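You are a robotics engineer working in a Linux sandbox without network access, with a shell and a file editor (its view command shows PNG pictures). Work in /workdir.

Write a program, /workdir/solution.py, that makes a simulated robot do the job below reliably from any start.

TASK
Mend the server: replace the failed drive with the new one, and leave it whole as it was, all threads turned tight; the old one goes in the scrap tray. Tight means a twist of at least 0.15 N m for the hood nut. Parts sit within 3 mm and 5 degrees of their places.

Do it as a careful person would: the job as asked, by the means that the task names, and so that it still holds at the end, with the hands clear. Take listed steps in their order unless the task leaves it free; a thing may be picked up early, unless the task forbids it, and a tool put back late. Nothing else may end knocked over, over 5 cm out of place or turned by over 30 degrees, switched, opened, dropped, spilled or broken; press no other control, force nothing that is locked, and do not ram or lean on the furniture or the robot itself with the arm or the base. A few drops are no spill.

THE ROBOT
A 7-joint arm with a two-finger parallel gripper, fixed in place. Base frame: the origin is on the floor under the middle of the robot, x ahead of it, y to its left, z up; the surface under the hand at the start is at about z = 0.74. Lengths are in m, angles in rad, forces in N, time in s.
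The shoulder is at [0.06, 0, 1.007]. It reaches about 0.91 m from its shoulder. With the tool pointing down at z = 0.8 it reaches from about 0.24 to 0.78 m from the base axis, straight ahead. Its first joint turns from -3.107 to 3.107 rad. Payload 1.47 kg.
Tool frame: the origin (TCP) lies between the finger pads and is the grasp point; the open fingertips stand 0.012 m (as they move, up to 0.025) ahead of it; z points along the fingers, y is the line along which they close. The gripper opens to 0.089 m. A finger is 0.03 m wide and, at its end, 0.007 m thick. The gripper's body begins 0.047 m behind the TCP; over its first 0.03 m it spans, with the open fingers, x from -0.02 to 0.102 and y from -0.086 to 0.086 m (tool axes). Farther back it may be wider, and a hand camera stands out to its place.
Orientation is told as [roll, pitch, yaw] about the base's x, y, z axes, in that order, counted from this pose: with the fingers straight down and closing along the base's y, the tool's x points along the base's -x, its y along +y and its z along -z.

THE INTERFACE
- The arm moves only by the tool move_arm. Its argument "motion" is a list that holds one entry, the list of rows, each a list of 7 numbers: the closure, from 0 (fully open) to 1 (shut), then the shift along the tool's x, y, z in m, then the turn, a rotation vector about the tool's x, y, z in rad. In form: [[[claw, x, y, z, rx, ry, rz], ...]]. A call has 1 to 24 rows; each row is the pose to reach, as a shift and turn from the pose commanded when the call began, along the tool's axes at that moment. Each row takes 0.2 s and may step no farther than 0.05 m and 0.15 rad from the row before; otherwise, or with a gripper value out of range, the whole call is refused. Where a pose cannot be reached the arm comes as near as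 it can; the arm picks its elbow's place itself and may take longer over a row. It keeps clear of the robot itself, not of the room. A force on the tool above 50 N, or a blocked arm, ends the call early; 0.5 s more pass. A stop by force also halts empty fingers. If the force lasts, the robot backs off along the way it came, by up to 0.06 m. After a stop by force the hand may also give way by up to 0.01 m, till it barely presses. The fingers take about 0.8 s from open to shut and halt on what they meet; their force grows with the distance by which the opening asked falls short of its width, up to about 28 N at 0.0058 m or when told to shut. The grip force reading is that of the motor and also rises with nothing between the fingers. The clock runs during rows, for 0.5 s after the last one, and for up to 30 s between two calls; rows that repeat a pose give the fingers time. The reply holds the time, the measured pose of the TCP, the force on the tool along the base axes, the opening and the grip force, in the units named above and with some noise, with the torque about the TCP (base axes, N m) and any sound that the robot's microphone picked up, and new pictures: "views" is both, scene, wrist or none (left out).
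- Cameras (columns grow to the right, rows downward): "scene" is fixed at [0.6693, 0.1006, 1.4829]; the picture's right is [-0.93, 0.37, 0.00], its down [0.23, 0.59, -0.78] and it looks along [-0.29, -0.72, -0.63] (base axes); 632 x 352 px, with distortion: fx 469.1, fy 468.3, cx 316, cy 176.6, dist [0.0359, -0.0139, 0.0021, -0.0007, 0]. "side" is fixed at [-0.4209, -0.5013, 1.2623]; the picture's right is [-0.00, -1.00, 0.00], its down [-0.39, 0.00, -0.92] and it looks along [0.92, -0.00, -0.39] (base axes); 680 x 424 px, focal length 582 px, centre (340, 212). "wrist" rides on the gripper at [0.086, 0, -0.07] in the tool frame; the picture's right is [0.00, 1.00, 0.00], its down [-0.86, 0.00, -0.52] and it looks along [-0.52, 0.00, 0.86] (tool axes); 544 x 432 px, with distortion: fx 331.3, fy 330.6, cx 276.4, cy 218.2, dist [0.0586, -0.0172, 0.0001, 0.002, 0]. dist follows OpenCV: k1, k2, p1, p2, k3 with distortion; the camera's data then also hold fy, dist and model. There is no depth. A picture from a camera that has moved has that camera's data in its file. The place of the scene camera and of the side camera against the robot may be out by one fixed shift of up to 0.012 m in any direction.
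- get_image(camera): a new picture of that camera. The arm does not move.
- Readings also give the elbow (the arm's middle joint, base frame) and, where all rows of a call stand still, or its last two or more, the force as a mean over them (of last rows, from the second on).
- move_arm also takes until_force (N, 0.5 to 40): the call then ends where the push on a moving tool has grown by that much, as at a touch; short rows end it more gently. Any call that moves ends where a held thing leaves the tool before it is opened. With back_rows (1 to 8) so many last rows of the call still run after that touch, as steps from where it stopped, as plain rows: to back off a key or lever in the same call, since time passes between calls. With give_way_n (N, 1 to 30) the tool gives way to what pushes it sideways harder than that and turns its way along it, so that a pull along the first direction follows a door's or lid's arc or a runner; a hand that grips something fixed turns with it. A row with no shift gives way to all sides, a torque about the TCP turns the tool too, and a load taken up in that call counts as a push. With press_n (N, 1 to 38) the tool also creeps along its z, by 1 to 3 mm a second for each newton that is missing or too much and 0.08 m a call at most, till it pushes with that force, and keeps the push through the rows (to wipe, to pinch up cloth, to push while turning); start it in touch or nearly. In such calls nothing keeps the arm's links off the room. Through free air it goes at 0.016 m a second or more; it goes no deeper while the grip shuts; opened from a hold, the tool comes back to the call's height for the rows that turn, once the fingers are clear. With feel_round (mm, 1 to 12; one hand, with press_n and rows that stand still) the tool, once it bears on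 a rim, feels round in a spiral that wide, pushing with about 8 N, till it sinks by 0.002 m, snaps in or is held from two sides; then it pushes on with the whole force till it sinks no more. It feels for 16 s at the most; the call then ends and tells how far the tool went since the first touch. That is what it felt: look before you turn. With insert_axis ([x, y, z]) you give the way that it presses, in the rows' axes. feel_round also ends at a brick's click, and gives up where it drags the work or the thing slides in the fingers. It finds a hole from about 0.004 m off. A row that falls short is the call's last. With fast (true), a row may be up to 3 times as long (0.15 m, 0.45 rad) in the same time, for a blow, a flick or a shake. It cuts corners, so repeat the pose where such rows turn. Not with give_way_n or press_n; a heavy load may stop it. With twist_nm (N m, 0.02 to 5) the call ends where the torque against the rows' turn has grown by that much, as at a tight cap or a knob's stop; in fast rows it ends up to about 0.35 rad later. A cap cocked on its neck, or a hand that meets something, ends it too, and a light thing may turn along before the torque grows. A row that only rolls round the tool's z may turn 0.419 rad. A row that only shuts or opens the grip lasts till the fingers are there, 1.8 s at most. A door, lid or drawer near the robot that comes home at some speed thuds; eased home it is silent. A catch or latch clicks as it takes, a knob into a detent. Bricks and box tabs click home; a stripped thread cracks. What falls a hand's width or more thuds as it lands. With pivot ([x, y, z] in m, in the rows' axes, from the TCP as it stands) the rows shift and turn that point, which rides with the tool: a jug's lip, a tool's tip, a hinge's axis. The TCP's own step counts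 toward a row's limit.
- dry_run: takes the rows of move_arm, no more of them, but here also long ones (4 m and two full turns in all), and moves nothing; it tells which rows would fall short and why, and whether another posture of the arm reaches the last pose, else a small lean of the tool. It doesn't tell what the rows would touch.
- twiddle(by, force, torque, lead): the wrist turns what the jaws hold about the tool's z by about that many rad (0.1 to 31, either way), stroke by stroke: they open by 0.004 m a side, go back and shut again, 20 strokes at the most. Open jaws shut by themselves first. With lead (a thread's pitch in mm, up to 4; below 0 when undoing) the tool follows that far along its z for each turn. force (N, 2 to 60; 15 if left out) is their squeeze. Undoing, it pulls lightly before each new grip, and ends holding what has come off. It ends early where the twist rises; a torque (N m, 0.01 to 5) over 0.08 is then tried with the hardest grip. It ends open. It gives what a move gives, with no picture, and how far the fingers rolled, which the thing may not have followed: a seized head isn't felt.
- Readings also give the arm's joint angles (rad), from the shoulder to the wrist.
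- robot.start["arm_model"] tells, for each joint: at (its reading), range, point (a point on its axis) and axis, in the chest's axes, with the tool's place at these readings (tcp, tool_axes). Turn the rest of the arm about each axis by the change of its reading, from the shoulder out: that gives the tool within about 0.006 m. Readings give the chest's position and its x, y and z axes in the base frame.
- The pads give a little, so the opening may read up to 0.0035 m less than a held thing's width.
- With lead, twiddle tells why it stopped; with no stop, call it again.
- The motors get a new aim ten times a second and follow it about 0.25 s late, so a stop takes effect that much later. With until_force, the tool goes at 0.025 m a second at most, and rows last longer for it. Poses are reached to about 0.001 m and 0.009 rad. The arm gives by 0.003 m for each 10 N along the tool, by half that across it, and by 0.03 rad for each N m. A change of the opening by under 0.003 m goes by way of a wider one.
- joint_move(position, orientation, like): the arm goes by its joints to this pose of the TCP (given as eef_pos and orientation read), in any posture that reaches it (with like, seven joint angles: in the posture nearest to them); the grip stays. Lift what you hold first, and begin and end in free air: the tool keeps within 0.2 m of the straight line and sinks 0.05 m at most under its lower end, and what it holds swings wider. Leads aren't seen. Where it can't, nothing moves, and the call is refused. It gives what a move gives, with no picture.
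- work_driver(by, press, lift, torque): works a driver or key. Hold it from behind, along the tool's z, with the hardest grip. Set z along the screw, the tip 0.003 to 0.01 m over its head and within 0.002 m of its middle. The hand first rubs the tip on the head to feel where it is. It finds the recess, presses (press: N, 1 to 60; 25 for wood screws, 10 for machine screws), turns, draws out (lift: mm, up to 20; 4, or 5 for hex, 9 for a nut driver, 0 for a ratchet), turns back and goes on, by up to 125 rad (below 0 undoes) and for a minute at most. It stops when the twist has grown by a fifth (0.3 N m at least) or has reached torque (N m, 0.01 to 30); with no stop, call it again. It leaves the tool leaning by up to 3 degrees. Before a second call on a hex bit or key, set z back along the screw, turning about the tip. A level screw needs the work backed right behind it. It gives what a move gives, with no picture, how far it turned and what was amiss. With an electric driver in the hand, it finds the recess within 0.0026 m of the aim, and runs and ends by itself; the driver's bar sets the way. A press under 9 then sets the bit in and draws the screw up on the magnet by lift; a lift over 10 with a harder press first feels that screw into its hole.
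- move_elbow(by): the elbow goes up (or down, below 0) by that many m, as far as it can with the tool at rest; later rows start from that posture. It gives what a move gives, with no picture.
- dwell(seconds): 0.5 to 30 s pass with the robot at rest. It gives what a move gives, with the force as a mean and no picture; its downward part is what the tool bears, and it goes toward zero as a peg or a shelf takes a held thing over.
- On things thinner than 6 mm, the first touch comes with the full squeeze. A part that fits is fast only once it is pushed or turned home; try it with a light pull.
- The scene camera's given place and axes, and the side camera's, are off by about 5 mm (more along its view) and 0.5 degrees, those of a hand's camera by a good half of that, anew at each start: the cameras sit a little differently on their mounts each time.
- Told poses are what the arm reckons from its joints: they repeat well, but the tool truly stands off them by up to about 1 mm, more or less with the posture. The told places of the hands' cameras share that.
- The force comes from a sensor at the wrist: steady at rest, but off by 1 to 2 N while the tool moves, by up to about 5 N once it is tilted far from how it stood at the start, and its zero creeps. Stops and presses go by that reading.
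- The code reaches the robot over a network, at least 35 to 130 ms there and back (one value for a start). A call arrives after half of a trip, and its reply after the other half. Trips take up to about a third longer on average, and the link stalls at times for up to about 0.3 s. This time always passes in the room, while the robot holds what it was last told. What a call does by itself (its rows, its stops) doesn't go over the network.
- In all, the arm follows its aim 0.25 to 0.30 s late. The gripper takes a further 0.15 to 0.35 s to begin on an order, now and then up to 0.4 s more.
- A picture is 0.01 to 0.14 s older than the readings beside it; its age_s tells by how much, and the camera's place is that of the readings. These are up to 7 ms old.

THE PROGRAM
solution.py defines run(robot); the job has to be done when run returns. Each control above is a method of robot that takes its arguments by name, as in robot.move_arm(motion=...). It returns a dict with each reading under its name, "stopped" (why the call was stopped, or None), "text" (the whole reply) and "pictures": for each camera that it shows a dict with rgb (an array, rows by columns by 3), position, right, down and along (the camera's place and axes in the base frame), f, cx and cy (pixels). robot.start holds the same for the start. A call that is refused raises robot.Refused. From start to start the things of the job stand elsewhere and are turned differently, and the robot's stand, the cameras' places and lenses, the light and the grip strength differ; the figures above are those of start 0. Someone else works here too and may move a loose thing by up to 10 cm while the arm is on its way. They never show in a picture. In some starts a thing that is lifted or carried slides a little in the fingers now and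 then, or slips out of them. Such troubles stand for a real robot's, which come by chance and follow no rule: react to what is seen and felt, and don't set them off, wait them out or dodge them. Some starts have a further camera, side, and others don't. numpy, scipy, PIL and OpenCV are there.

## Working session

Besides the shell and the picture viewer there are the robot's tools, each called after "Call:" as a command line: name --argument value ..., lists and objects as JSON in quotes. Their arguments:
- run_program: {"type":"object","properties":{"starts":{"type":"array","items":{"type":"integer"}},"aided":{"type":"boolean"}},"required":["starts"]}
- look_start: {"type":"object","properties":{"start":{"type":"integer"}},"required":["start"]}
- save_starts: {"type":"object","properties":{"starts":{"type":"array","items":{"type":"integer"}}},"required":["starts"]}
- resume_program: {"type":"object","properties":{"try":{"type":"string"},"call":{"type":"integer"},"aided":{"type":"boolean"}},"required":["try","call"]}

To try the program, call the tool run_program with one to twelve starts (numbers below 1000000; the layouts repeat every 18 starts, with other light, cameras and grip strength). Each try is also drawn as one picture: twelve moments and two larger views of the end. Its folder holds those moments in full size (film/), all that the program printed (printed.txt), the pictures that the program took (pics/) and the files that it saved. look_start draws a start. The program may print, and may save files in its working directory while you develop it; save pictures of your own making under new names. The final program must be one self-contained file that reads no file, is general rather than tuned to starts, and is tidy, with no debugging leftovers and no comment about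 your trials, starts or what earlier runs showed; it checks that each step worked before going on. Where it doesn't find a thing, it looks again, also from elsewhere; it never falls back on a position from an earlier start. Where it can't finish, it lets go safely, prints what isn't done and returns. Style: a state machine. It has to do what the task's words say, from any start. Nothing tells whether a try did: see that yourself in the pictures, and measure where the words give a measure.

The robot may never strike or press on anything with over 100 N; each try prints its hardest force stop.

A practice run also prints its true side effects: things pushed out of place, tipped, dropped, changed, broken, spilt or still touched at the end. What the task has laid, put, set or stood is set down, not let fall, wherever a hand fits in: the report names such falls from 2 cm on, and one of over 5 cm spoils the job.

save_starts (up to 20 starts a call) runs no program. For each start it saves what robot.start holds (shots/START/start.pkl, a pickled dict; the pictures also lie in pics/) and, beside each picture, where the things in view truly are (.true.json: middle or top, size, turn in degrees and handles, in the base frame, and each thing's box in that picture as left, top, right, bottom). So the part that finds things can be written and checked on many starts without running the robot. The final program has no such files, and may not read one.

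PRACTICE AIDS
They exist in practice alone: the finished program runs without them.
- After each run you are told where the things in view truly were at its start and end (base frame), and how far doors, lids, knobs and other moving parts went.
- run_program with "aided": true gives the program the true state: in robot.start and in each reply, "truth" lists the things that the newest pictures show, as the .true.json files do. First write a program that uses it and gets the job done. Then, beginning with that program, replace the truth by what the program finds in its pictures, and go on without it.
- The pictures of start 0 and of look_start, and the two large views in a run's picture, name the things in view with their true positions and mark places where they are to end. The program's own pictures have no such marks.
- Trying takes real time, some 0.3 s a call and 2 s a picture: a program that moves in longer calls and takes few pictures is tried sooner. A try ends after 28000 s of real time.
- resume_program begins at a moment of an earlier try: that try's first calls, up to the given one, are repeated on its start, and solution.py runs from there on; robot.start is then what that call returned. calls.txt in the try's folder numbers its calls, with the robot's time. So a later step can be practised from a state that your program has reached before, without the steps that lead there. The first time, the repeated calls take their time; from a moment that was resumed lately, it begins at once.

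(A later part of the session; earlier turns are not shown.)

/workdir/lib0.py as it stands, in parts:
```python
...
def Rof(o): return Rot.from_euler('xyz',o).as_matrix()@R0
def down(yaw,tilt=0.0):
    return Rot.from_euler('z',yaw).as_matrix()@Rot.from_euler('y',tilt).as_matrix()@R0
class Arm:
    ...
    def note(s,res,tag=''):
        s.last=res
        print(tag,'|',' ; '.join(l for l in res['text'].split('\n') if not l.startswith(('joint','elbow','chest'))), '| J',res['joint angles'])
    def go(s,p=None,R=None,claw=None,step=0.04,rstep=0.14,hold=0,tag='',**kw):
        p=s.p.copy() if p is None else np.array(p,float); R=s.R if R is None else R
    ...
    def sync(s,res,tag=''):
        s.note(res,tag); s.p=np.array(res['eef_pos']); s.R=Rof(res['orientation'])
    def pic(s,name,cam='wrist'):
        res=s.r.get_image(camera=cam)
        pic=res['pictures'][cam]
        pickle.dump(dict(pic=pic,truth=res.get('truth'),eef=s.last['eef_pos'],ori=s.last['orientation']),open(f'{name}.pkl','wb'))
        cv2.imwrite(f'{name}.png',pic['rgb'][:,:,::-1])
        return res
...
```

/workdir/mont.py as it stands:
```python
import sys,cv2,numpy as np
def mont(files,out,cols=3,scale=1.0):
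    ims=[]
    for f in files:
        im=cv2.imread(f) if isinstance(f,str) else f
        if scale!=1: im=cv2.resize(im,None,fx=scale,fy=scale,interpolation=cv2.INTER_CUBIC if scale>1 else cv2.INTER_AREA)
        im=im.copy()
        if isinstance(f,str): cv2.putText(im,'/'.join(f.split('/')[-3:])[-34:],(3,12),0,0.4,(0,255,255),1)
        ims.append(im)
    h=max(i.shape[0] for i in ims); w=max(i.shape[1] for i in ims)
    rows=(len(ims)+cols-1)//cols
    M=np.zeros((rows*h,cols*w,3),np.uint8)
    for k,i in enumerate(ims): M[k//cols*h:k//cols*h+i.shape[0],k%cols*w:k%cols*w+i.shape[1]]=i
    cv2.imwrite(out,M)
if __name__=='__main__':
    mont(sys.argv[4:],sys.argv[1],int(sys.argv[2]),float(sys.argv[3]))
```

View /workdir/tmp/m.png

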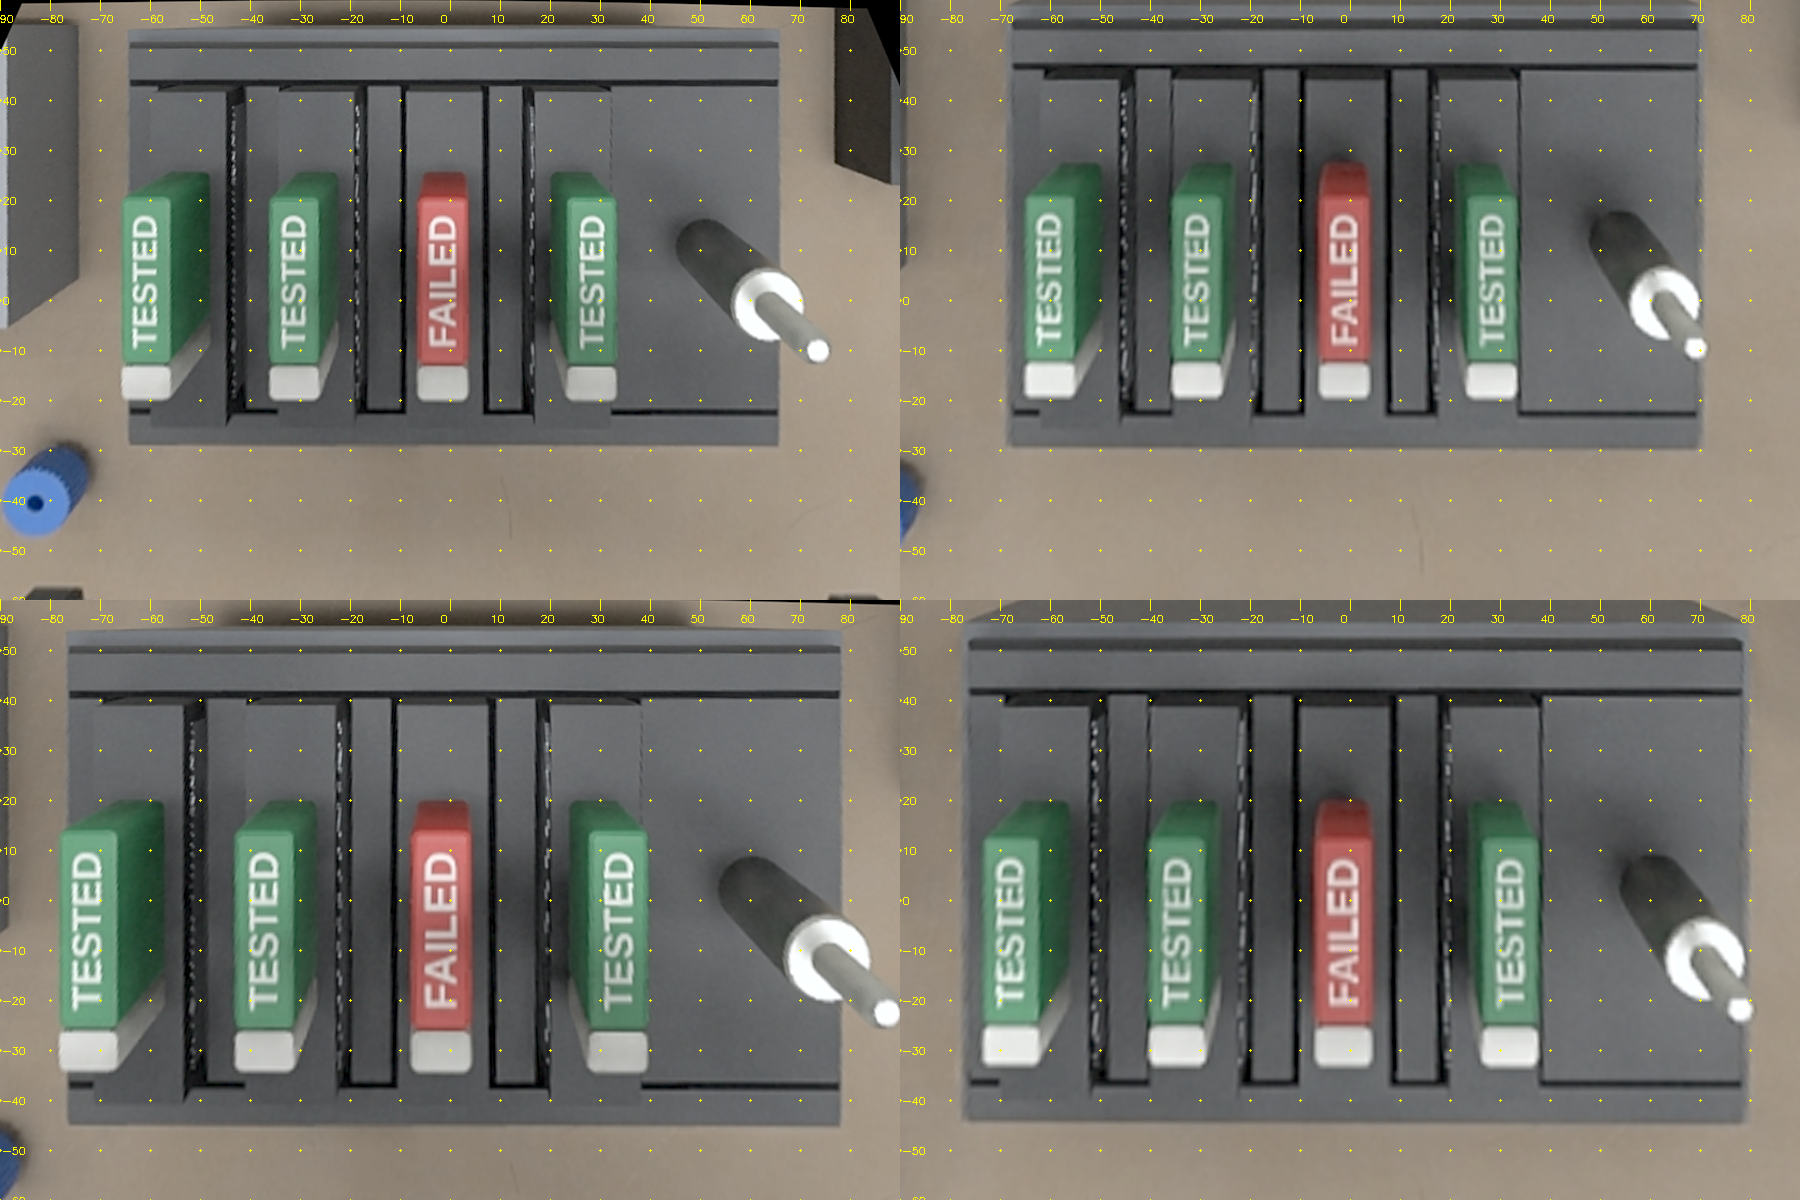

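View /workdir/runs/005_start4/s8.png

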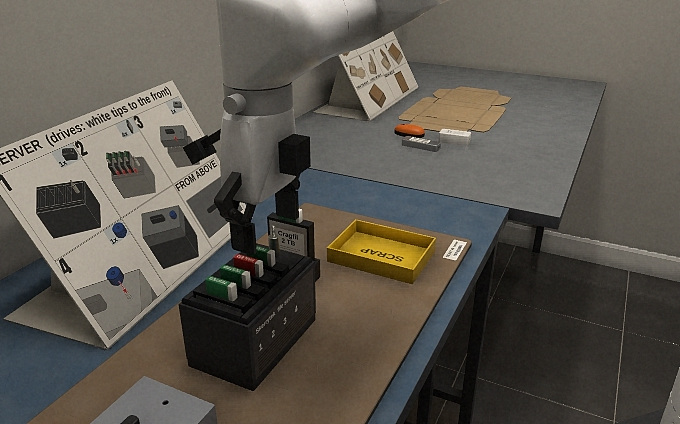

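```bash
cd /workdir; python3 - <<'EOF'
s=open('lib0.py').read()
s=s.replace("""        print(tag,'|',' ; '.join(l for l in res['text'].split('\\n') if not l.startswith(('joint','elbow','chest'))), '| J',res['joint angles'])""",
"""        ex=[l for l in res['text'].split('\\n') if not l.startswith(('joint','elbow','chest','t:','eef','orient','force','moment','opening','gripper_f','mean force'))]
        print(tag,res['t'],res['eef_pos'],res['orientation'],'F',res.get('mean force',res['force']),'M',res['moment'],'w',res['opening'],res['gripper_force'],'; '.join(ex)[:150])""")
s+='''
def rows_to(a,poses,tag='',**kw):
    rows=[[a.claw,*(a.R.T@(p-a.p)),*Rot.from_matrix(a.R.T@R).as_rotvec()] for p,R in poses]
    res=a.r.move_arm(motion=[[[float(x) for x in r] for r in rows]],**kw); a.note(res,tag)
    if res['stopped']: a.p=np.array(res['eef_pos']); a.R=Rof(res['orientation'])
    else: a.p,a.R=poses[-1]
    return res
def showtruth(res,key):
    for t in res.get('truth') or []:
        if key in t['name']: print('   T',t['name'],t.get('centre'),t.get('yaw'),t.get('tilt'),t.get('foot_top_z'))
'''
open('lib0.py','w').write(s)
EOF
cat lib0.py > solution.py; cat >> solution.py <<'EOF'
def run(robot):
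    a=Arm(robot); a.claw=0.0
    c=np.array([0.4058,-0.4058,0])
    X=np.array([-1,-1,0])/2**.5; Y=np.array([1,-1,0])/2**.5; Z=np.array([0,0,1.])
    def S(x,y,z): return c+x*X+y*Y+z*Z
    y0=3*math.pi/4
    al=math.radians(30)
    R=down(y0+math.pi/2,-al)
    print('toolx',R[:,0],'toolz',R[:,2])
    xb=-0.002
    corner=S(xb-0.009,0,0.866)
    p=corner-0.015*R[:,0]-0.0239*R[:,2]
    a.go(p+Z*0.08,R,claw=0.38); a.pic('v0')
    a.go(p+Z*0.025)
    a.go(p,step=0.005,until_force=4); a.pic('v1'); a.pic('s1','side')
    a.go(claw=1,hold=2,tag='grip'); a.pic('v2')
    for dz in [1,2,3,4,5,6,8,12]:
        a.go(p+Z*dz*0.001,hold=2,tag=f'pull{dz}')
    a.go(p+Z*0.125,step=0.01,hold=2,tag='out'); showtruth(a.pic('v3'),'failed'); a.pic('s3','side')
    tray=np.array([0.151,-0.561,0.752])
    foot=S(xb,0,0.760)
    rel=R.T@(foot-p)
    R1=down(y0,-al)
    f=tray+Y*(0.074-0.010)
    a.go(f+Z*0.135-R1@rel,R1); a.pic('v4')
    a.go(f+Z*0.012-R1@rel)
    a.go(f-Z*0.005-R1@rel,step=0.003,until_force=3,tag='touch'); showtruth(a.pic('v5'),'failed')
    piv=a.p+R1@rel-Y*0.0085
    p1=a.p+Z*0.001; piv=piv+Z*0.001
    for seg in range(3):
        poses=[]
        for i in range(1,7):
            Q=Rot.from_rotvec(X*math.radians(26*seg+26*i/6)).as_matrix()
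            poses.append((piv+Q@(p1-piv),Q@R1))
        rows_to(a,poses+poses[-1:]*2,tag='arc'); showtruth(a.pic(f'a{seg}'),'failed'); a.pic(f'b{seg}','scene'); print(a.last['joint angles'])
    a.go(claw=0.38,hold=3,tag='open'); showtruth(a.pic('v6'),'failed')
    a.go(a.p-a.R[:,2]*0.05+Z*0.03); a.pic('v7'); a.pic('s7','scene')
    a.go(S(0.2,-0.05,1.0),down(y0))
    a.go(S(0,-0.03,0.95)); a.pic('v8')
    a.go(S(0,-0.06,0.93)); a.pic('v9')
EOF
```

```text
(no output)
```

Call:
resume_program --try "005_start4" --call 35 --aided true

```text
start 4: the program crashed; ended at 259 s after 25 calls; force stops 0; side effects: failed drive is still touched; picture: runs/006_start4/film.png
truly, at the start (base frame, m): server hood middle [0.406, -0.406, 0.879], turned -135.0 degrees; drive middle [0.314, -0.554, 0.81], turned -135.0 degrees; hood nut middle [0.363, -0.448, 0.899], turned -135.0 degrees; scrap tray top [0.151, -0.561, 0.752], turned -45.0 degrees; server middle [0.406, -0.406, 0.825], turned -135.0 degrees; brown work board middle [0.392, -0.392, 0.761], turned -135.0 degrees
truly, at the end (base frame, m): server hood middle [0.561, -0.25, 0.779], turned -125.0 degrees; drive middle [0.448, -0.363, 0.822], turned -135.0 degrees; drive middle [0.428, -0.384, 0.822], turned -135.0 degrees; drive middle [0.313, -0.554, 0.81], turned -135.0 degrees; drive middle [0.387, -0.425, 0.822], turned -135.0 degrees; hood nut middle [0.426, -0.201, 0.757], turned -150.0 degrees; failed drive middle [0.31, -0.565, 0.88], turned 62.0 degrees; scrap tray top [0.151, -0.561, 0.752], turned -45.0 degrees; scrap tray middle [0.151, -0.561, 0.762], turned -45.0 degrees; server middle [0.406, -0.406, 0.825], turned -135.0 degrees; brown work board middle [0.392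, -0.392, 0.761], turned -135.0 degrees; leaflet middle [0.543, -0.684, 0.873], turned -129.0 degrees
, -3.64, -3.37] M [-0.04, -0.06, 0.04] w 0.0399 27.9 
pull3 243.7 [0.4126, -0.3983, 0.8968] [0.007, -0.523, -2.361] F [1.1, -1.65, -1.85] M [-0.1, -0.07, 0.04] w 0.0399 27.4 heard: pop
pull4 244.9 [0.4126, -0.3984, 0.897] [0.005, -0.522, -2.362] F [0.63, -0.57, -2.24] M [-0.06, -0.09, 0.05] w 0.0399 27.7 
pull5 246.1 [0.4125, -0.3986, 0.8985] [0.003, -0.522, -2.362] F [0.23, 0.02, -1.93] M [-0.02, -0.03, 0.01] w 0.0399 27.2 
pull6 247.3 [0.4124, -0.3987, 0.8999] [0.005, -0.522, -2.362] F [0.01, 0.16, -1.97] M [-0.01, -0.07, 0.03] w 0.0399 28.1 
pull8 248.6 [0.4124, -0.3982, 0.9016] [0.009, -0.524, -2.361] F [0.97, -1.53, -1.66] M [-0.09, -0.09, 0.02] w 0.0399 27.4 
pull12 249.8 [0.4125, -0.3985, 0.905] [0.005, -0.522, -2.361] F [0.54, -0.64, -2.31] M [-0.02, -0.06, 0.01] w 0.0399 27.0 
out 253.2 [0.4117, -0.398, 1.0191] [0.004, -0.522, -2.361] F [-0.14, 0.08, -1.74] M [0.01, -0.05, 0.01] w 0.0399 27.8 
   T failed drive [0.406, -0.404, 0.947] -135.0 0 [0.885, 1.009]
 255.8 [0.2618, -0.5481, 1.0201] [0.0, -0.522, 2.81] F [0.1, 0.4, -2.2] M [-0.03, 0.05, 0.03] w 0.0399 28.2 out of reach, approached as far as the arm can: row 9 (row 9: the arm is stretched; short by 0.013 m and 0.07 rad)
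 257.4 [0.2618, -0.549, 0.9056] [-0.001, -0.51, 2.814] F [-3.6, 2.8, 11.7] M [0.19, -0.3, 0.12] w 0.0399 28.3 
touch 258.5 [0.2623, -0.5486, 0.9054] [0.002, -0.517, 2.812] F [0.3, 0.1, -1.3] M [0.04, 0.02, 0.03] w 0.0399 27.8 stopped in row 3: the force on the tool changed by as much as was asked; the commanded pose now lies on the row's line, as far along as the tool got
   T failed drive [0.31, -0.565, 0.88] 62.0 90 [0.871, 0.889]
Traceback (most recent call last):
  File "solution.py", line 113, in run
    rows_to(a,poses+poses[-1:]*2,tag='arc'); showtruth(a.pic(f'a{seg}'),'failed'); a.pic(f'b{seg}','scene'); print(a.last['joint angles'])
    ~~~~~~~^^^^^^^^^^^^^^^^^^^^^^^^^^^^^^^^
  File "solution.py", line 72, in rows_to
    res=a.r.move_arm(motion=[[[float(x) for x in r] for r in rows]],**kw); a.note(res,tag)
Refused: row 1 steps farther than a row can; nothing moved
```

```bash
cd /workdir; head -12 runs/006_start4/printed.txt | cut -c1-300; python3 -c "
import cv2,pickle
from mont import mont
mont([cv2.imread(f'runs/006_start4/{i}.png') for i in ['v0','v2','s1','v3','s3','v5']],'tmp/m.png',3,1)"
```

```text
toolx [ 0.61237244  0.61237244 -0.5       ] toolz [-0.35355339 -0.35355339 -0.8660254 ]
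 235.0 [0.412, -0.3983, 0.9736] [0.0, -0.524, -2.361] F [-0.1, 0.2, 0.1] M [-0.02, -0.05, 0.04] w 0.0555 0.0 
 236.1 [0.412, -0.3988, 0.9194] [0.004, -0.524, -2.365] F [-0.4, 0.0, 0.3] M [-0.01, -0.1, 0.04] w 0.0555 0.0 
 237.9 [0.4119, -0.3987, 0.8936] [0.002, -0.524, -2.365] F [-0.1, 0.3, 0.3] M [-0.03, -0.06, 0.04] w 0.0555 0.1 
grip 239.9 [0.4128, -0.3991, 0.8943] [0.005, -0.524, -2.361] F [0.97, -1.47, 0.05] M [-0.01, 0.01, 0.05] w 0.0399 28.1 
pull1 241.2 [0.4128, -0.3991, 0.8943] [0.005, -0.524, -2.361] F [1.84, -3.06, -1.6] M [-0.03, -0.03, 0.05] w 0.0399 27.5 
pull2 242.4 [0.4127, -0.3991, 0.8943] [0.005, -0.524, -2.361] F [2.4, -3.64, -3.37] M [-0.04, -0.06, 0.04] w 0.0399 27.9 
pull3 243.7 [0.4126, -0.3983, 0.8968] [0.007, -0.523, -2.361] F [1.1, -1.65, -1.85] M [-0.1, -0.07, 0.04] w 0.0399 27.4 heard: pop
pull4 244.9 [0.4126, -0.3984, 0.897] [0.005, -0.522, -2.362] F [0.63, -0.57, -2.24] M [-0.06, -0.09, 0.05] w 0.0399 27.7 
pull5 246.1 [0.4125, -0.3986, 0.8985] [0.003, -0.522, -2.362] F [0.23, 0.02, -1.93] M [-0.02, -0.03, 0.01] w 0.0399 27.2 
pull6 247.3 [0.4124, -0.3987, 0.8999] [0.005, -0.522, -2.362] F [0.01, 0.16, -1.97] M [-0.01, -0.07, 0.03] w 0.0399 28.1 
pull8 248.6 [0.4124, -0.3982, 0.9016] [0.009, -0.524, -2.361] F [0.97, -1.53, -1.66] M [-0.09, -0.09, 0.02] w 0.0399 27.4 
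```

View /workdir/tmp/m.png

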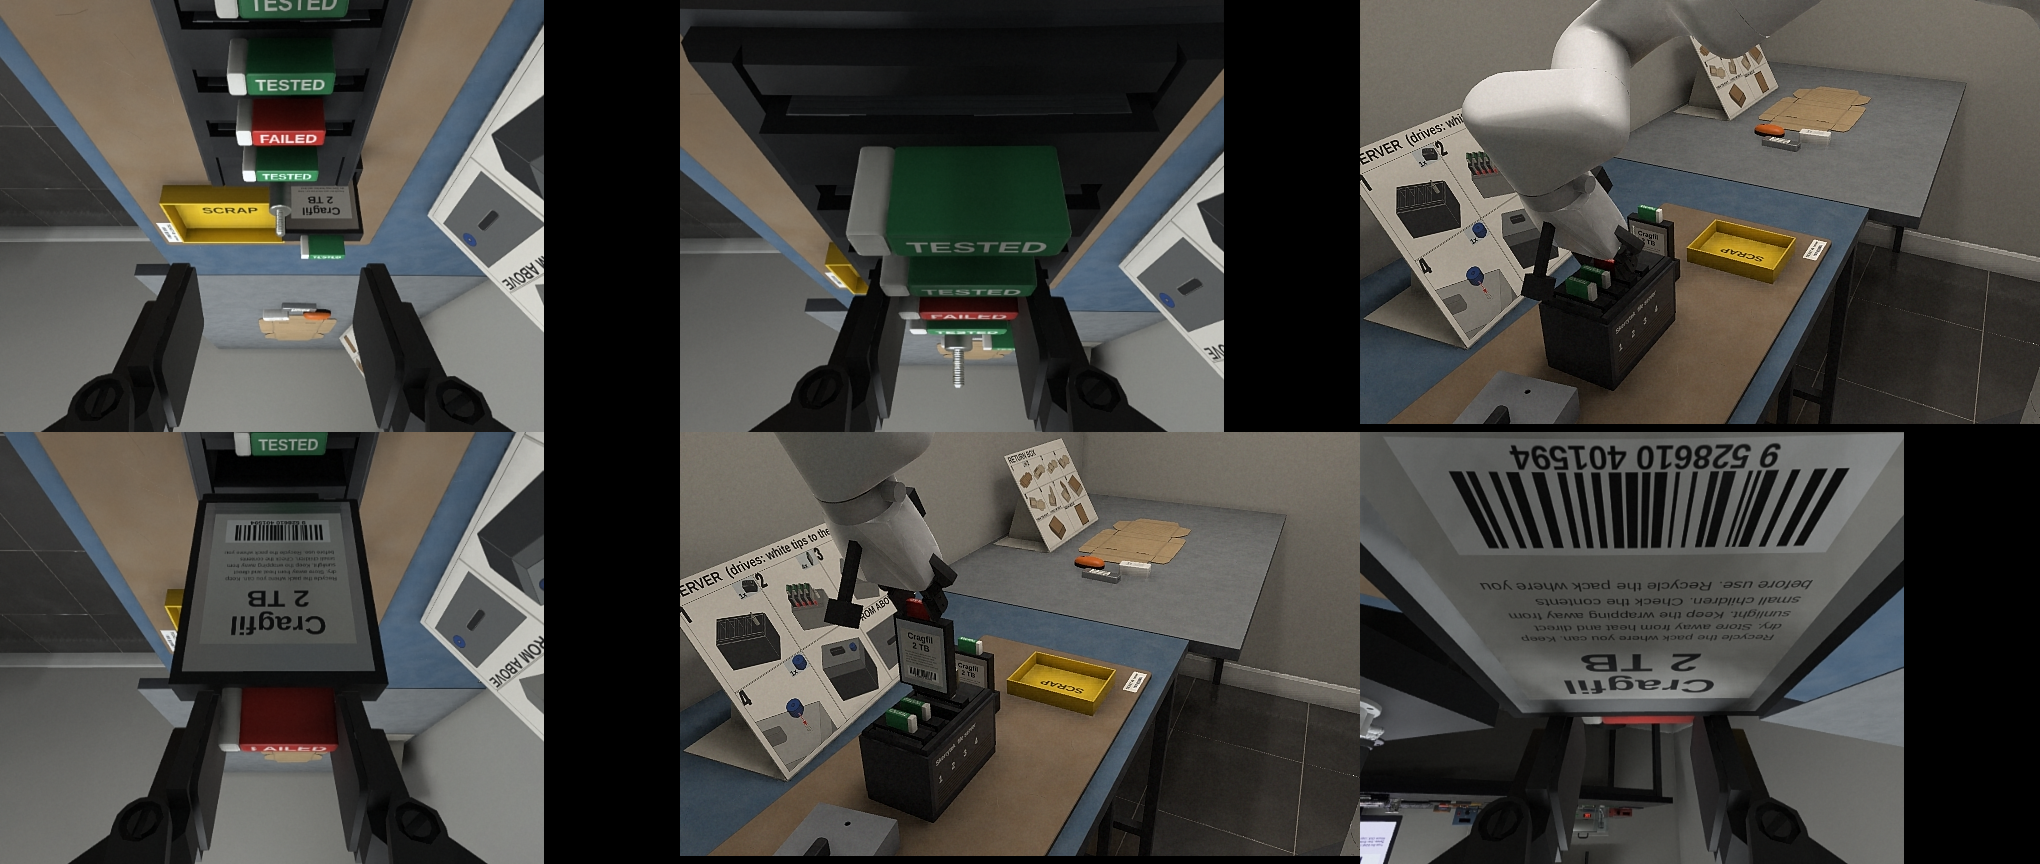

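```bash
cd /workdir; tail -14 runs/005_start4/calls.txt | tr '\n' ';'; echo; tail -28 runs/006_start4/calls.txt | tr '\n' ';'
cat lib0.py > solution.py; cat >> solution.py <<'EOF'
def run(robot):
    a=Arm(robot); a.claw=0.0
    c=np.array([0.4058,-0.4058,0])
    X=np.array([-1,-1,0])/2**.5; Y=np.array([1,-1,0])/2**.5; Z=np.array([0,0,1.])
    def S(x,y,z): return c+x*X+y*Y+z*Z
    y0=3*math.pi/4
    al=math.radians(30)
    R=down(y0+math.pi/2,-al)
    xb=-0.002
    corner=S(xb-0.009,0,0.866)
    p=corner-0.015*R[:,0]-0.0239*R[:,2]
    a.go(a.p+Z*0.04)
    a.go(p+Z*0.08,R,claw=0.38)
    a.go(p+Z*0.025)
    a.go(p,step=0.005,until_force=4)
    a.go(claw=1,hold=2,tag='grip')
    a.go(p+Z*0.01,step=0.002)
    a.go(p+Z*0.155,step=0.01,hold=2,tag='out'); showtruth(a.pic('v3'),'failed')
    tray=np.array([0.151,-0.561,0.752])
    foot=S(xb,0,0.760)
    rel=R.T@(foot-p)
    f=tray+Y*(0.074-0.008)
    a.go(S(0.2,-0.15,1.05))
    a.go(None,down(y0,-al))
    for t in [15,30,45,60,75,90,50]:
        a.go(None,down(y0,-al+math.radians(t)),hold=4,rstep=0.07,tag=f'tilt{t}'); showtruth(a.pic(f't{t}'),'failed')
    R1=a.R
    a.go(f+Z*0.1-R1@rel,R1); a.pic('v4')
    a.go(f+Z*0.025-R1@rel)
    a.go(f-Z*0.005-R1@rel,step=0.003,until_force=2,tag='touch'); showtruth(a.pic('v5'),'failed')
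    piv=a.p+R1@rel; piv[2]=0.752
    p1=a.p.copy()
    for seg in range(2):
        poses=[]
        for i in range(1,7):
            Q=Rot.from_rotvec(X*math.radians(14*seg+14*i/6)).as_matrix()
            poses.append((piv+Q@(p1-piv),Q@R1))
        rows_to(a,poses+poses[-1:]*2,tag='arc'); showtruth(a.pic(f'a{seg}'),'failed'); a.pic(f'b{seg}','scene'); print(a.last['joint angles'])
    a.go(claw=0.38,hold=3,tag='open'); showtruth(a.pic('v6'),'failed')
    a.go(a.p-a.R[:,2]*0.05+Z*0.03); a.pic('v7'); a.pic('s7','scene')
    a.go(S(0.2,-0.1,1.0),down(y0))
    a.go(S(0,-0.03,0.97)); a.pic('v8')
    a.go(S(0,-0.06,0.94)); a.pic('v9')
EOF
python3 -c "
from lib0 import *
print(down(3*math.pi/4,0.5), down(3*math.pi/4,-0.5))"
```

```text
32 224.6 s move_arm;33 224.6 s get_image;34 226.3 s move_arm;35 228.3 s move_arm;36 228.4 s get_image;37 230.2 s move_arm;38 231.8 s move_arm;39 231.9 s get_image;40 235.0 s move_arm;41 235.1 s get_image;42 236.1 s move_arm;43 236.2 s get_image;44 236.2 s get_image;45 236.3 s get_image;
32 225.4 s move_arm;33 225.5 s get_image;34 227.9 s move_arm;35 229.7 s move_arm;36 235.0 s move_arm;37 235.0 s get_image;38 236.1 s move_arm;39 237.9 s move_arm;40 238.0 s get_image;41 238.1 s get_image;42 239.9 s move_arm;43 240.0 s get_image;44 241.2 s move_arm;45 242.4 s move_arm;46 243.7 s move_arm;47 244.9 s move_arm;48 246.1 s move_arm;49 247.3 s move_arm;50 248.6 s move_arm;51 249.8 s move_arm;52 253.2 s move_arm;53 253.3 s get_image;54 253.3 s get_image;55 255.8 s move_arm;56 255.9 s get_image;57 257.4 s move_arm;58 258.5 s move_arm;59 258.6 s get_image;[[ 0.62054458 -0.70710678  0.33900505]
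 [-0.62054458 -0.70710678 -0.33900505]
 [ 0.47942554  0.         -0.87758256]] [[ 0.62054458 -0.70710678 -0.33900505]
 [-0.62054458 -0.70710678  0.33900505]
 [-0.47942554  0.         -0.87758256]]
```

Call:
resume_program --try "005_start4" --call 45 --aided true

```text
start 4: the program ran to its end; ended at 294 s after 45 calls; force stops 0; side effects: none; picture: runs/007_start4/film.png
truly, at the start (base frame, m): server hood middle [0.406, -0.406, 0.879], turned -135.0 degrees; drive middle [0.314, -0.554, 0.81], turned -135.0 degrees; hood nut middle [0.363, -0.448, 0.899], turned -135.0 degrees; scrap tray top [0.151, -0.561, 0.752], turned -45.0 degrees; server middle [0.406, -0.406, 0.825], turned -135.0 degrees; brown work board middle [0.392, -0.392, 0.761], turned -135.0 degrees
truly, at the end (base frame, m): server hood middle [0.573, -0.24, 0.779], turned -135.0 degrees; drive middle [0.448, -0.363, 0.822], turned -135.0 degrees; drive middle [0.428, -0.384, 0.822], turned -135.0 degrees; drive middle [0.314, -0.554, 0.81], turned -135.0 degrees; drive middle [0.387, -0.425, 0.822], turned -135.0 degrees; hood nut middle [0.426, -0.201, 0.757], turned -150.0 degrees; failed drive middle [0.152, -0.562, 0.76], turned -67.0 degrees; scrap tray top [0.151, -0.561, 0.752], turned -45.0 degrees; server middle [0.406, -0.406, 0.825], turned -135.0 degrees; brown work board middle [0.392, -0.392, 0.761], turned -135.0 degrees; scrap tray middle [0.151, -0.561, 0.762], turned -45.0 degrees; leaflet middle [0.543, -0.684, 0.873], turned -129.0 degrees
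, 0.258, 2.358] F [-0.24, -0.05, -1.9] M [0.05, 0.03, 0.0] w 0.0399 28.5 
   T failed drive [0.191, -0.474, 0.994] 135.0 45 [0.944, 1.044]
tilt60 266.6 [0.1584, -0.4418, 1.0505] [0.005, 0.518, 2.361] F [-0.34, 0.01, -1.73] M [0.07, 0.06, 0.01] w 0.0399 27.9 
   T failed drive [0.199, -0.483, 1.008] 135.0 60 [0.969, 1.046]
tilt75 268.9 [0.1587, -0.4415, 1.0499] [0.006, 0.782, 2.363] F [-0.23, 0.11, -1.56] M [0.08, 0.09, 0.02] w 0.0399 28.1 
   T failed drive [0.206, -0.489, 1.024] 135.0 75 [0.999, 1.048]
tilt90 271.2 [0.1588, -0.442, 1.0498] [-0.002, 1.047, 2.356] F [-0.1, 0.11, -1.66] M [0.09, 0.17, -0.01] w 0.0399 27.9 
   T failed drive [0.21, -0.493, 1.042] 46.0 90 [1.033, 1.051]
tilt50 274.7 [0.1592, -0.4413, 1.0502] [0.005, 0.352, 2.358] F [-0.3, 0.25, -1.76] M [0.05, 0.08, 0.0] w 0.0399 28.1 
   T failed drive [0.195, -0.477, 0.998] 135.0 50 [0.952, 1.045]
 276.4 [0.1291, -0.5394, 0.9442] [0.005, 0.347, 2.358] F [-0.2, 0.2, -0.9] M [0.08, 0.09, 0.0] w 0.0399 27.6 
 277.5 [0.1284, -0.5396, 0.87] [0.005, 0.349, 2.358] F [-0.2, 0.0, -2.4] M [0.09, 0.07, 0.02] w 0.0399 28.4 
touch 280.0 [0.1295, -0.5398, 0.8488] [0.004, 0.348, 2.358] F [-0.1, 0.1, -1.9] M [0.06, 0.06, 0.01] w 0.0399 27.6 stopped in row 10: the force on the tool changed by as much as was asked; the commanded pose now lies on the row's line, as far along as the tool got
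   T failed drive [0.165, -0.575, 0.797] 135.0 50 [0.75, 0.843]
arc 283.1 [0.1141, -0.5249, 0.8223] [0.0, 0.6, 2.36] F [0.27, -0.07, -0.35] M [-0.16, -0.07, 0.0] w 0.0399 27.6 
   T failed drive [0.158, -0.568, 0.784] 135.0 65 [0.75, 0.819]
[-1.192, 0.29, -0.347, 2.255, 1.332, 0.494, -1.899]
arc 285.5 [0.1045, -0.5153, 0.7916] [0.0, 0.841, 2.363] F [-0.09, 0.72, 1.2] M [-0.18, -0.07, 0.1] w 0.0399 28.2 
   T failed drive [0.153, -0.564, 0.77] 135.0 79 [0.75, 0.79]
[-1.326, 0.365, -0.326, 2.304, 1.803, 0.709, -2.438]
open 287.5 [0.1045, -0.5153, 0.7909] [0.002, 0.841, 2.363] F [-0.1, 0.22, 0.66] M [-0.01, 0.01, 0.0] w 0.0555 0.0 
   T failed drive [0.152, -0.562, 0.76] -67.0 90 [0.752, 0.769]
 289.4 [0.0782, -0.4896, 0.8552] [-0.003, 0.838, 2.358] F [-0.2, 0.1, 0.3] M [-0.01, 0.01, 0.01] w 0.0555 0.0 
 291.4 [0.1921, -0.4764, 0.9997] [0.0, 0.005, 2.353] F [-0.1, 0.4, -0.2] M [-0.06, -0.03, -0.01] w 0.0555 0.0 
 293.2 [0.3831, -0.3841, 0.9702] [0.0, 0.003, 2.354] F [-0.8, 0.2, -0.6] M [-0.01, -0.09, -0.01] w 0.0555 0.0 
 294.3 [0.3624, -0.3631, 0.9401] [0.0, 0.004, 2.356] F [0.1, -0.1, -0.5] M [0.01, 0.01, 0.0] w 0.0555 0.1
```

```bash
cd /workdir; cat runs/007_start4/printed.txt | cut -c1-220; python3 -c "
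import cv2,pickle
from mont import mont
mont([cv2.imread(f'runs/007_start4/{i}.png') for i in ['v4','v5','a1','b1','s7','v7','v8','v9']],'tmp/m.png',3,1)"
```

```text
 238.8 [0.3846, -0.384, 0.983] [0.0, 0.004, 2.35] F [0.0, 0.1, -0.3] M [-0.02, 0.01, -0.01] w 0.0885 0.1 
 241.8 [0.4133, -0.399, 0.9743] [0.0, -0.525, -2.351] F [-0.5, 0.2, 0.2] M [-0.03, -0.09, 0.05] w 0.0555 0.0 
 242.8 [0.413, -0.3993, 0.9191] [0.0, -0.527, -2.355] F [-0.2, 0.1, 0.1] M [-0.01, -0.08, 0.04] w 0.0555 0.0 
 244.7 [0.4129, -0.3993, 0.8934] [0.0, -0.525, -2.353] F [0.1, 0.1, 0.2] M [0.0, -0.03, 0.03] w 0.0555 0.1 
grip 246.5 [0.4127, -0.3991, 0.8938] [0.0, -0.525, -2.353] F [-0.14, 0.43, 0.52] M [-0.01, 0.0, -0.01] w 0.0399 27.8 
 248.3 [0.4133, -0.3991, 0.9036] [0.0, -0.525, -2.353] F [-0.2, 0.8, -2.2] M [-0.07, -0.03, 0.04] w 0.0399 28.1 heard: pop
out 252.3 [0.4127, -0.3992, 1.0491] [0.0, -0.525, -2.355] F [-0.22, 0.09, -1.81] M [0.0, -0.09, 0.05] w 0.0399 27.4 
   T failed drive [0.407, -0.405, 0.977] -135.0 0 [0.915, 1.039]
 254.4 [0.1583, -0.4411, 1.0499] [0.002, -0.524, -2.355] F [-0.2, -0.2, -2.2] M [0.01, -0.06, 0.01] w 0.0399 27.9 
 257.5 [0.1588, -0.4424, 1.0501] [0.004, -0.522, 2.355] F [0.0, 0.1, -2.3] M [0.0, 0.01, -0.01] w 0.0399 27.9 
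tilt15 259.7 [0.1589, -0.4413, 1.0503] [0.002, -0.262, 2.354] F [-0.13, -0.19, -2.17] M [0.02, -0.01, -0.01] w 0.0399 27.7 
   T failed drive [0.167, -0.45, 0.979] 135.0 15 [0.917, 1.041]
tilt30 262.0 [0.159, -0.4413, 1.0502] [0.004, -0.002, 2.356] F [-0.09, -0.04, -2.11] M [0.03, 0.03, -0.01] w 0.0399 28.0 
   T failed drive [0.18, -0.462, 0.984] 135.0 30 [0.926, 1.042]
tilt45 264.3 [0.1585, -0.4417, 1.0503] [0.002, 0.258, 2.358] F [-0.24, -0.05, -1.9] M [0.05, 0.03, 0.0] w 0.0399 28.5 
   T failed drive [0.191, -0.474, 0.994] 135.0 45 [0.944, 1.044]
tilt60 266.6 [0.1584, -0.4418, 1.0505] [0.005, 0.518, 2.361] F [-0.34, 0.01, -1.73] M [0.07, 0.06, 0.01] w 0.0399 27.9 
   T failed drive [0.199, -0.483, 1.008] 135.0 60 [0.969, 1.046]
tilt75 268.9 [0.1587, -0.4415, 1.0499] [0.006, 0.782, 2.363] F [-0.23, 0.11, -1.56] M [0.08, 0.09, 0.02] w 0.0399 28.1 
   T failed drive [0.206, -0.489, 1.024] 135.0 75 [0.999, 1.048]
tilt90 271.2 [0.1588, -0.442, 1.0498] [-0.002, 1.047, 2.356] F [-0.1, 0.11, -1.66] M [0.09, 0.17, -0.01] w 0.0399 27.9 
   T failed drive [0.21, -0.493, 1.042] 46.0 90 [1.033, 1.051]
tilt50 274.7 [0.1592, -0.4413, 1.0502] [0.005, 0.352, 2.358] F [-0.3, 0.25, -1.76] M [0.05, 0.08, 0.0] w 0.0399 28.1 
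   T failed drive [0.195, -0.477, 0.998] 135.0 50 [0.952, 1.045]
 276.4 [0.1291, -0.5394, 0.9442] [0.005, 0.347, 2.358] F [-0.2, 0.2, -0.9] M [0.08, 0.09, 0.0] w 0.0399 27.6 
 277.5 [0.1284, -0.5396, 0.87] [0.005, 0.349, 2.358] F [-0.2, 0.0, -2.4] M [0.09, 0.07, 0.02] w 0.0399 28.4 
touch 280.0 [0.1295, -0.5398, 0.8488] [0.004, 0.348, 2.358] F [-0.1, 0.1, -1.9] M [0.06, 0.06, 0.01] w 0.0399 27.6 stopped in row 10: the force on the tool changed by as much as was asked; the commanded pose now lies on 
   T failed drive [0.165, -0.575, 0.797] 135.0 50 [0.75, 0.843]
arc 283.1 [0.1141, -0.5249, 0.8223] [0.0, 0.6, 2.36] F [0.27, -0.07, -0.35] M [-0.16, -0.07, 0.0] w 0.0399 27.6 
   T failed drive [0.158, -0.568, 0.784] 135.0 65 [0.75, 0.819]
[-1.192, 0.29, -0.347, 2.255, 1.332, 0.494, -1.899]
arc 285.5 [0.1045, -0.5153, 0.7916] [0.0, 0.841, 2.363] F [-0.09, 0.72, 1.2] M [-0.18, -0.07, 0.1] w 0.0399 28.2 
   T failed drive [0.153, -0.564, 0.77] 135.0 79 [0.75, 0.79]
[-1.326, 0.365, -0.326, 2.304, 1.803, 0.709, -2.438]
open 287.5 [0.1045, -0.5153, 0.7909] [0.002, 0.841, 2.363] F [-0.1, 0.22, 0.66] M [-0.01, 0.01, 0.0] w 0.0555 0.0 
   T failed drive [0.152, -0.562, 0.76] -67.0 90 [0.752, 0.769]
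 289.4 [0.0782, -0.4896, 0.8552] [-0.003, 0.838, 2.358] F [-0.2, 0.1, 0.3] M [-0.01, 0.01, 0.01] w 0.0555 0.0 
 291.4 [0.1921, -0.4764, 0.9997] [0.0, 0.005, 2.353] F [-0.1, 0.4, -0.2] M [-0.06, -0.03, -0.01] w 0.0555 0.0 
 293.2 [0.3831, -0.3841, 0.9702] [0.0, 0.003, 2.354] F [-0.8, 0.2, -0.6] M [-0.01, -0.09, -0.01] w 0.0555 0.0 
 294.3 [0.3624, -0.3631, 0.9401] [0.0, 0.004, 2.356] F [0.1, -0.1, -0.5] M [0.01, 0.01, 0.0] w 0.0555 0.1 
```

View /workdir/tmp/m.png

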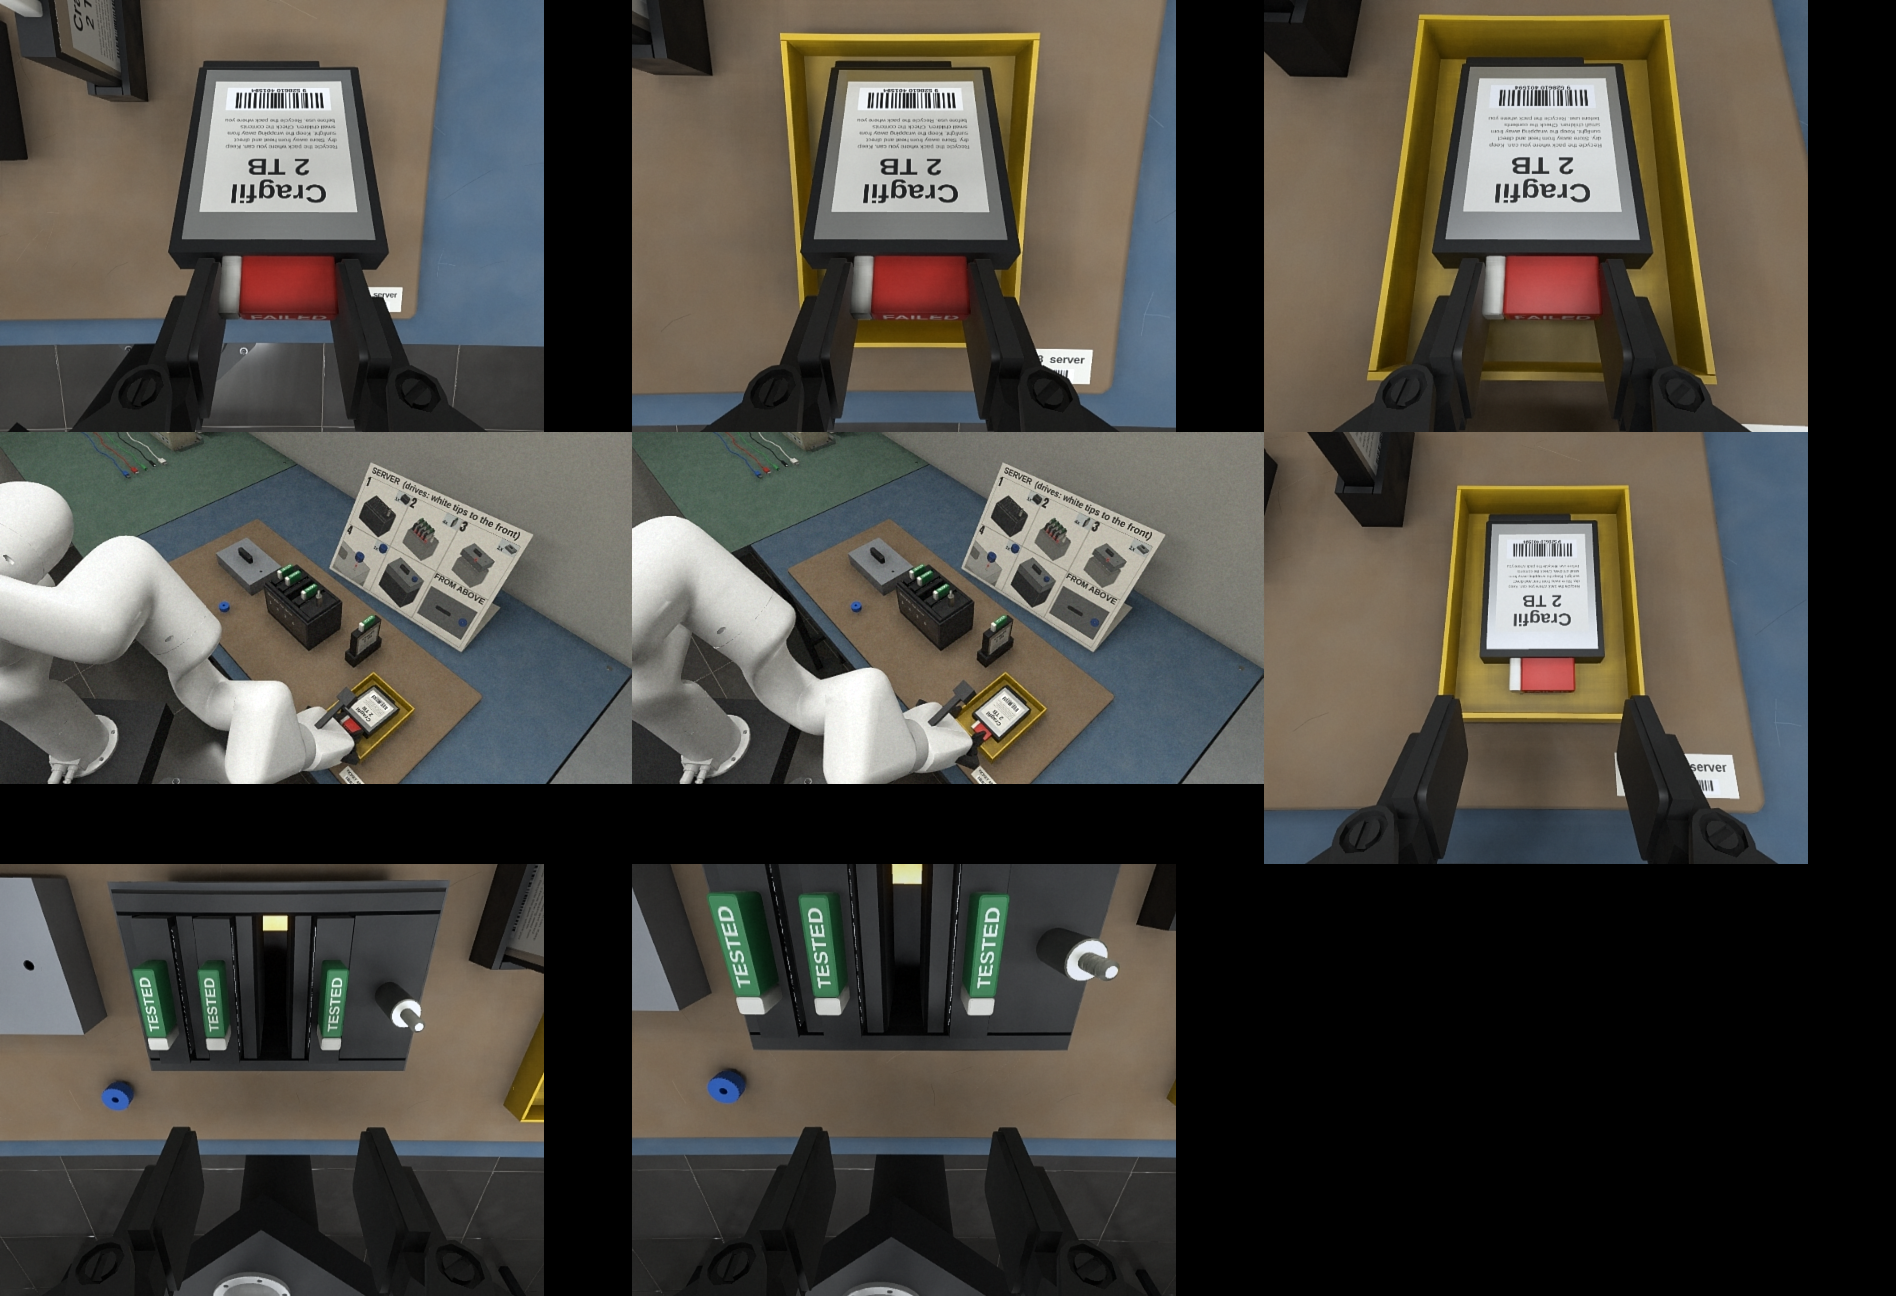

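```bash
cd /workdir; tail -1 runs/007_start4/calls.txt
cat lib0.py > solution.py; cat >> solution.py <<'EOF'
def run(robot):
    a=Arm(robot); a.claw=0.38
    c=np.array([0.4058,-0.4058,0])
    X=np.array([-1,-1,0])/2**.5; Y=np.array([1,-1,0])/2**.5; Z=np.array([0,0,1.])
    def S(x,y,z): return c+x*X+y*Y+z*Z
    y0=3*math.pi/4
    be=math.radians(20)
    R=down(y0,be)
    tip=S(0.17,0.04,0.852+0.002+0.015*math.sin(be))
    p=tip-0.0249*R[:,2]
    a.go(a.p+Z*0.04)
    a.go(p+Z*0.10,R,claw=0.7); a.pic('v0')
    a.go(p+Z*0.025); a.pic('v0b')
    a.go(p,step=0.005,until_force=4)
    a.go(claw=1,hold=2,tag='grip'); a.pic('v1')
    a.go(p+Z*0.04,step=0.005,hold=2,tag='lift')
    a.go(p+Z*0.17,hold=2,tag='out'); showtruth(a.pic('v2'),'drive')
    q=p+S(-0.002,0,0.012)-S(0.17,0.04,0)
    a.go(q+Z*0.158); a.pic('v3')
    a.go(q+Z*0.11); a.pic('v4')
    a.go(q+Z*0.08,step=0.004,until_force=4,tag='enter'); a.pic('v5')
    a.go(q+Z*0.006,step=0.005,until_force=5,tag='down')
    for dz in [4,3,2,1,0,-1,-2,-3,-4]:
        r=a.go(q+Z*dz*0.001,hold=2,tag=f'push{dz}')
        if r['force'][2]>14: break
    showtruth(a.pic('v6'),'drive')
    a.go(q,hold=2,tag='back')
    a.go(claw=0.8,hold=2,tag='open')
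    a.go(q+Z*0.08,step=0.01); showtruth(a.pic('v7'),'drive')
    Rh=down(y0-math.pi/2)
    h=np.array([0.573,-0.2395,0.8168])-X*0.004
    a.go(h+Z*0.16,Rh,claw=0.6)
    a.go(h+Z*0.02); a.go(h,step=0.005,until_force=4)
    a.go(claw=1,hold=2,tag='grip hood')
    a.go(h+Z*0.18); showtruth(a.pic('v8'),'hood')
    g=S(-0.004,0,0.9168)
    a.go(g+Z*0.08); a.go(g+Z*0.06); showtruth(a.pic('v9'),'hood')
    a.go(g+Z*0.03,step=0.005,until_force=4,tag='hood30'); a.pic('w0')
    a.go(g+Z*0.02,step=0.005,until_force=4,tag='hood20'); a.pic('w1')
    a.go(g-Z*0.005,step=0.003,until_force=5,tag='hood'); showtruth(a.pic('w2'),'hood')
    a.go(claw=0.6,hold=2)
    a.go(g+Z*0.06); showtruth(a.pic('w3'),'hood')
    n=np.array([0.4262,-0.2008,0.7746])
    a.go(n+Z*0.2,down(y0),claw=0.5); a.go(n+Z*0.03); a.pic('w4'); a.go(n,step=0.005,until_force=4)
    a.go(claw=1,hold=2,tag='grip nut')
    a.go(n+Z*0.2)
    a.go(S(0.06,0,0.97)); a.go(S(0.06,0,0.94)); a.pic('w5')
    a.go(S(0.06,0,0.915),step=0.002,until_force=3,tag='nut on'); showtruth(a.pic('w6'),'nut')
    for i in range(5):
        r=robot.twiddle(by=31,lead=1.0,force=20,torque=0.25); a.sync(r,'tw'); print(r['text']); showtruth(a.pic(f't{i}'),'nut')
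        if r['stopped']: break
    a.go(a.p+Z*0.05,claw=0.5); showtruth(a.pic('e'),'')
EOF
```

```text
90 294.4 s get_image
```

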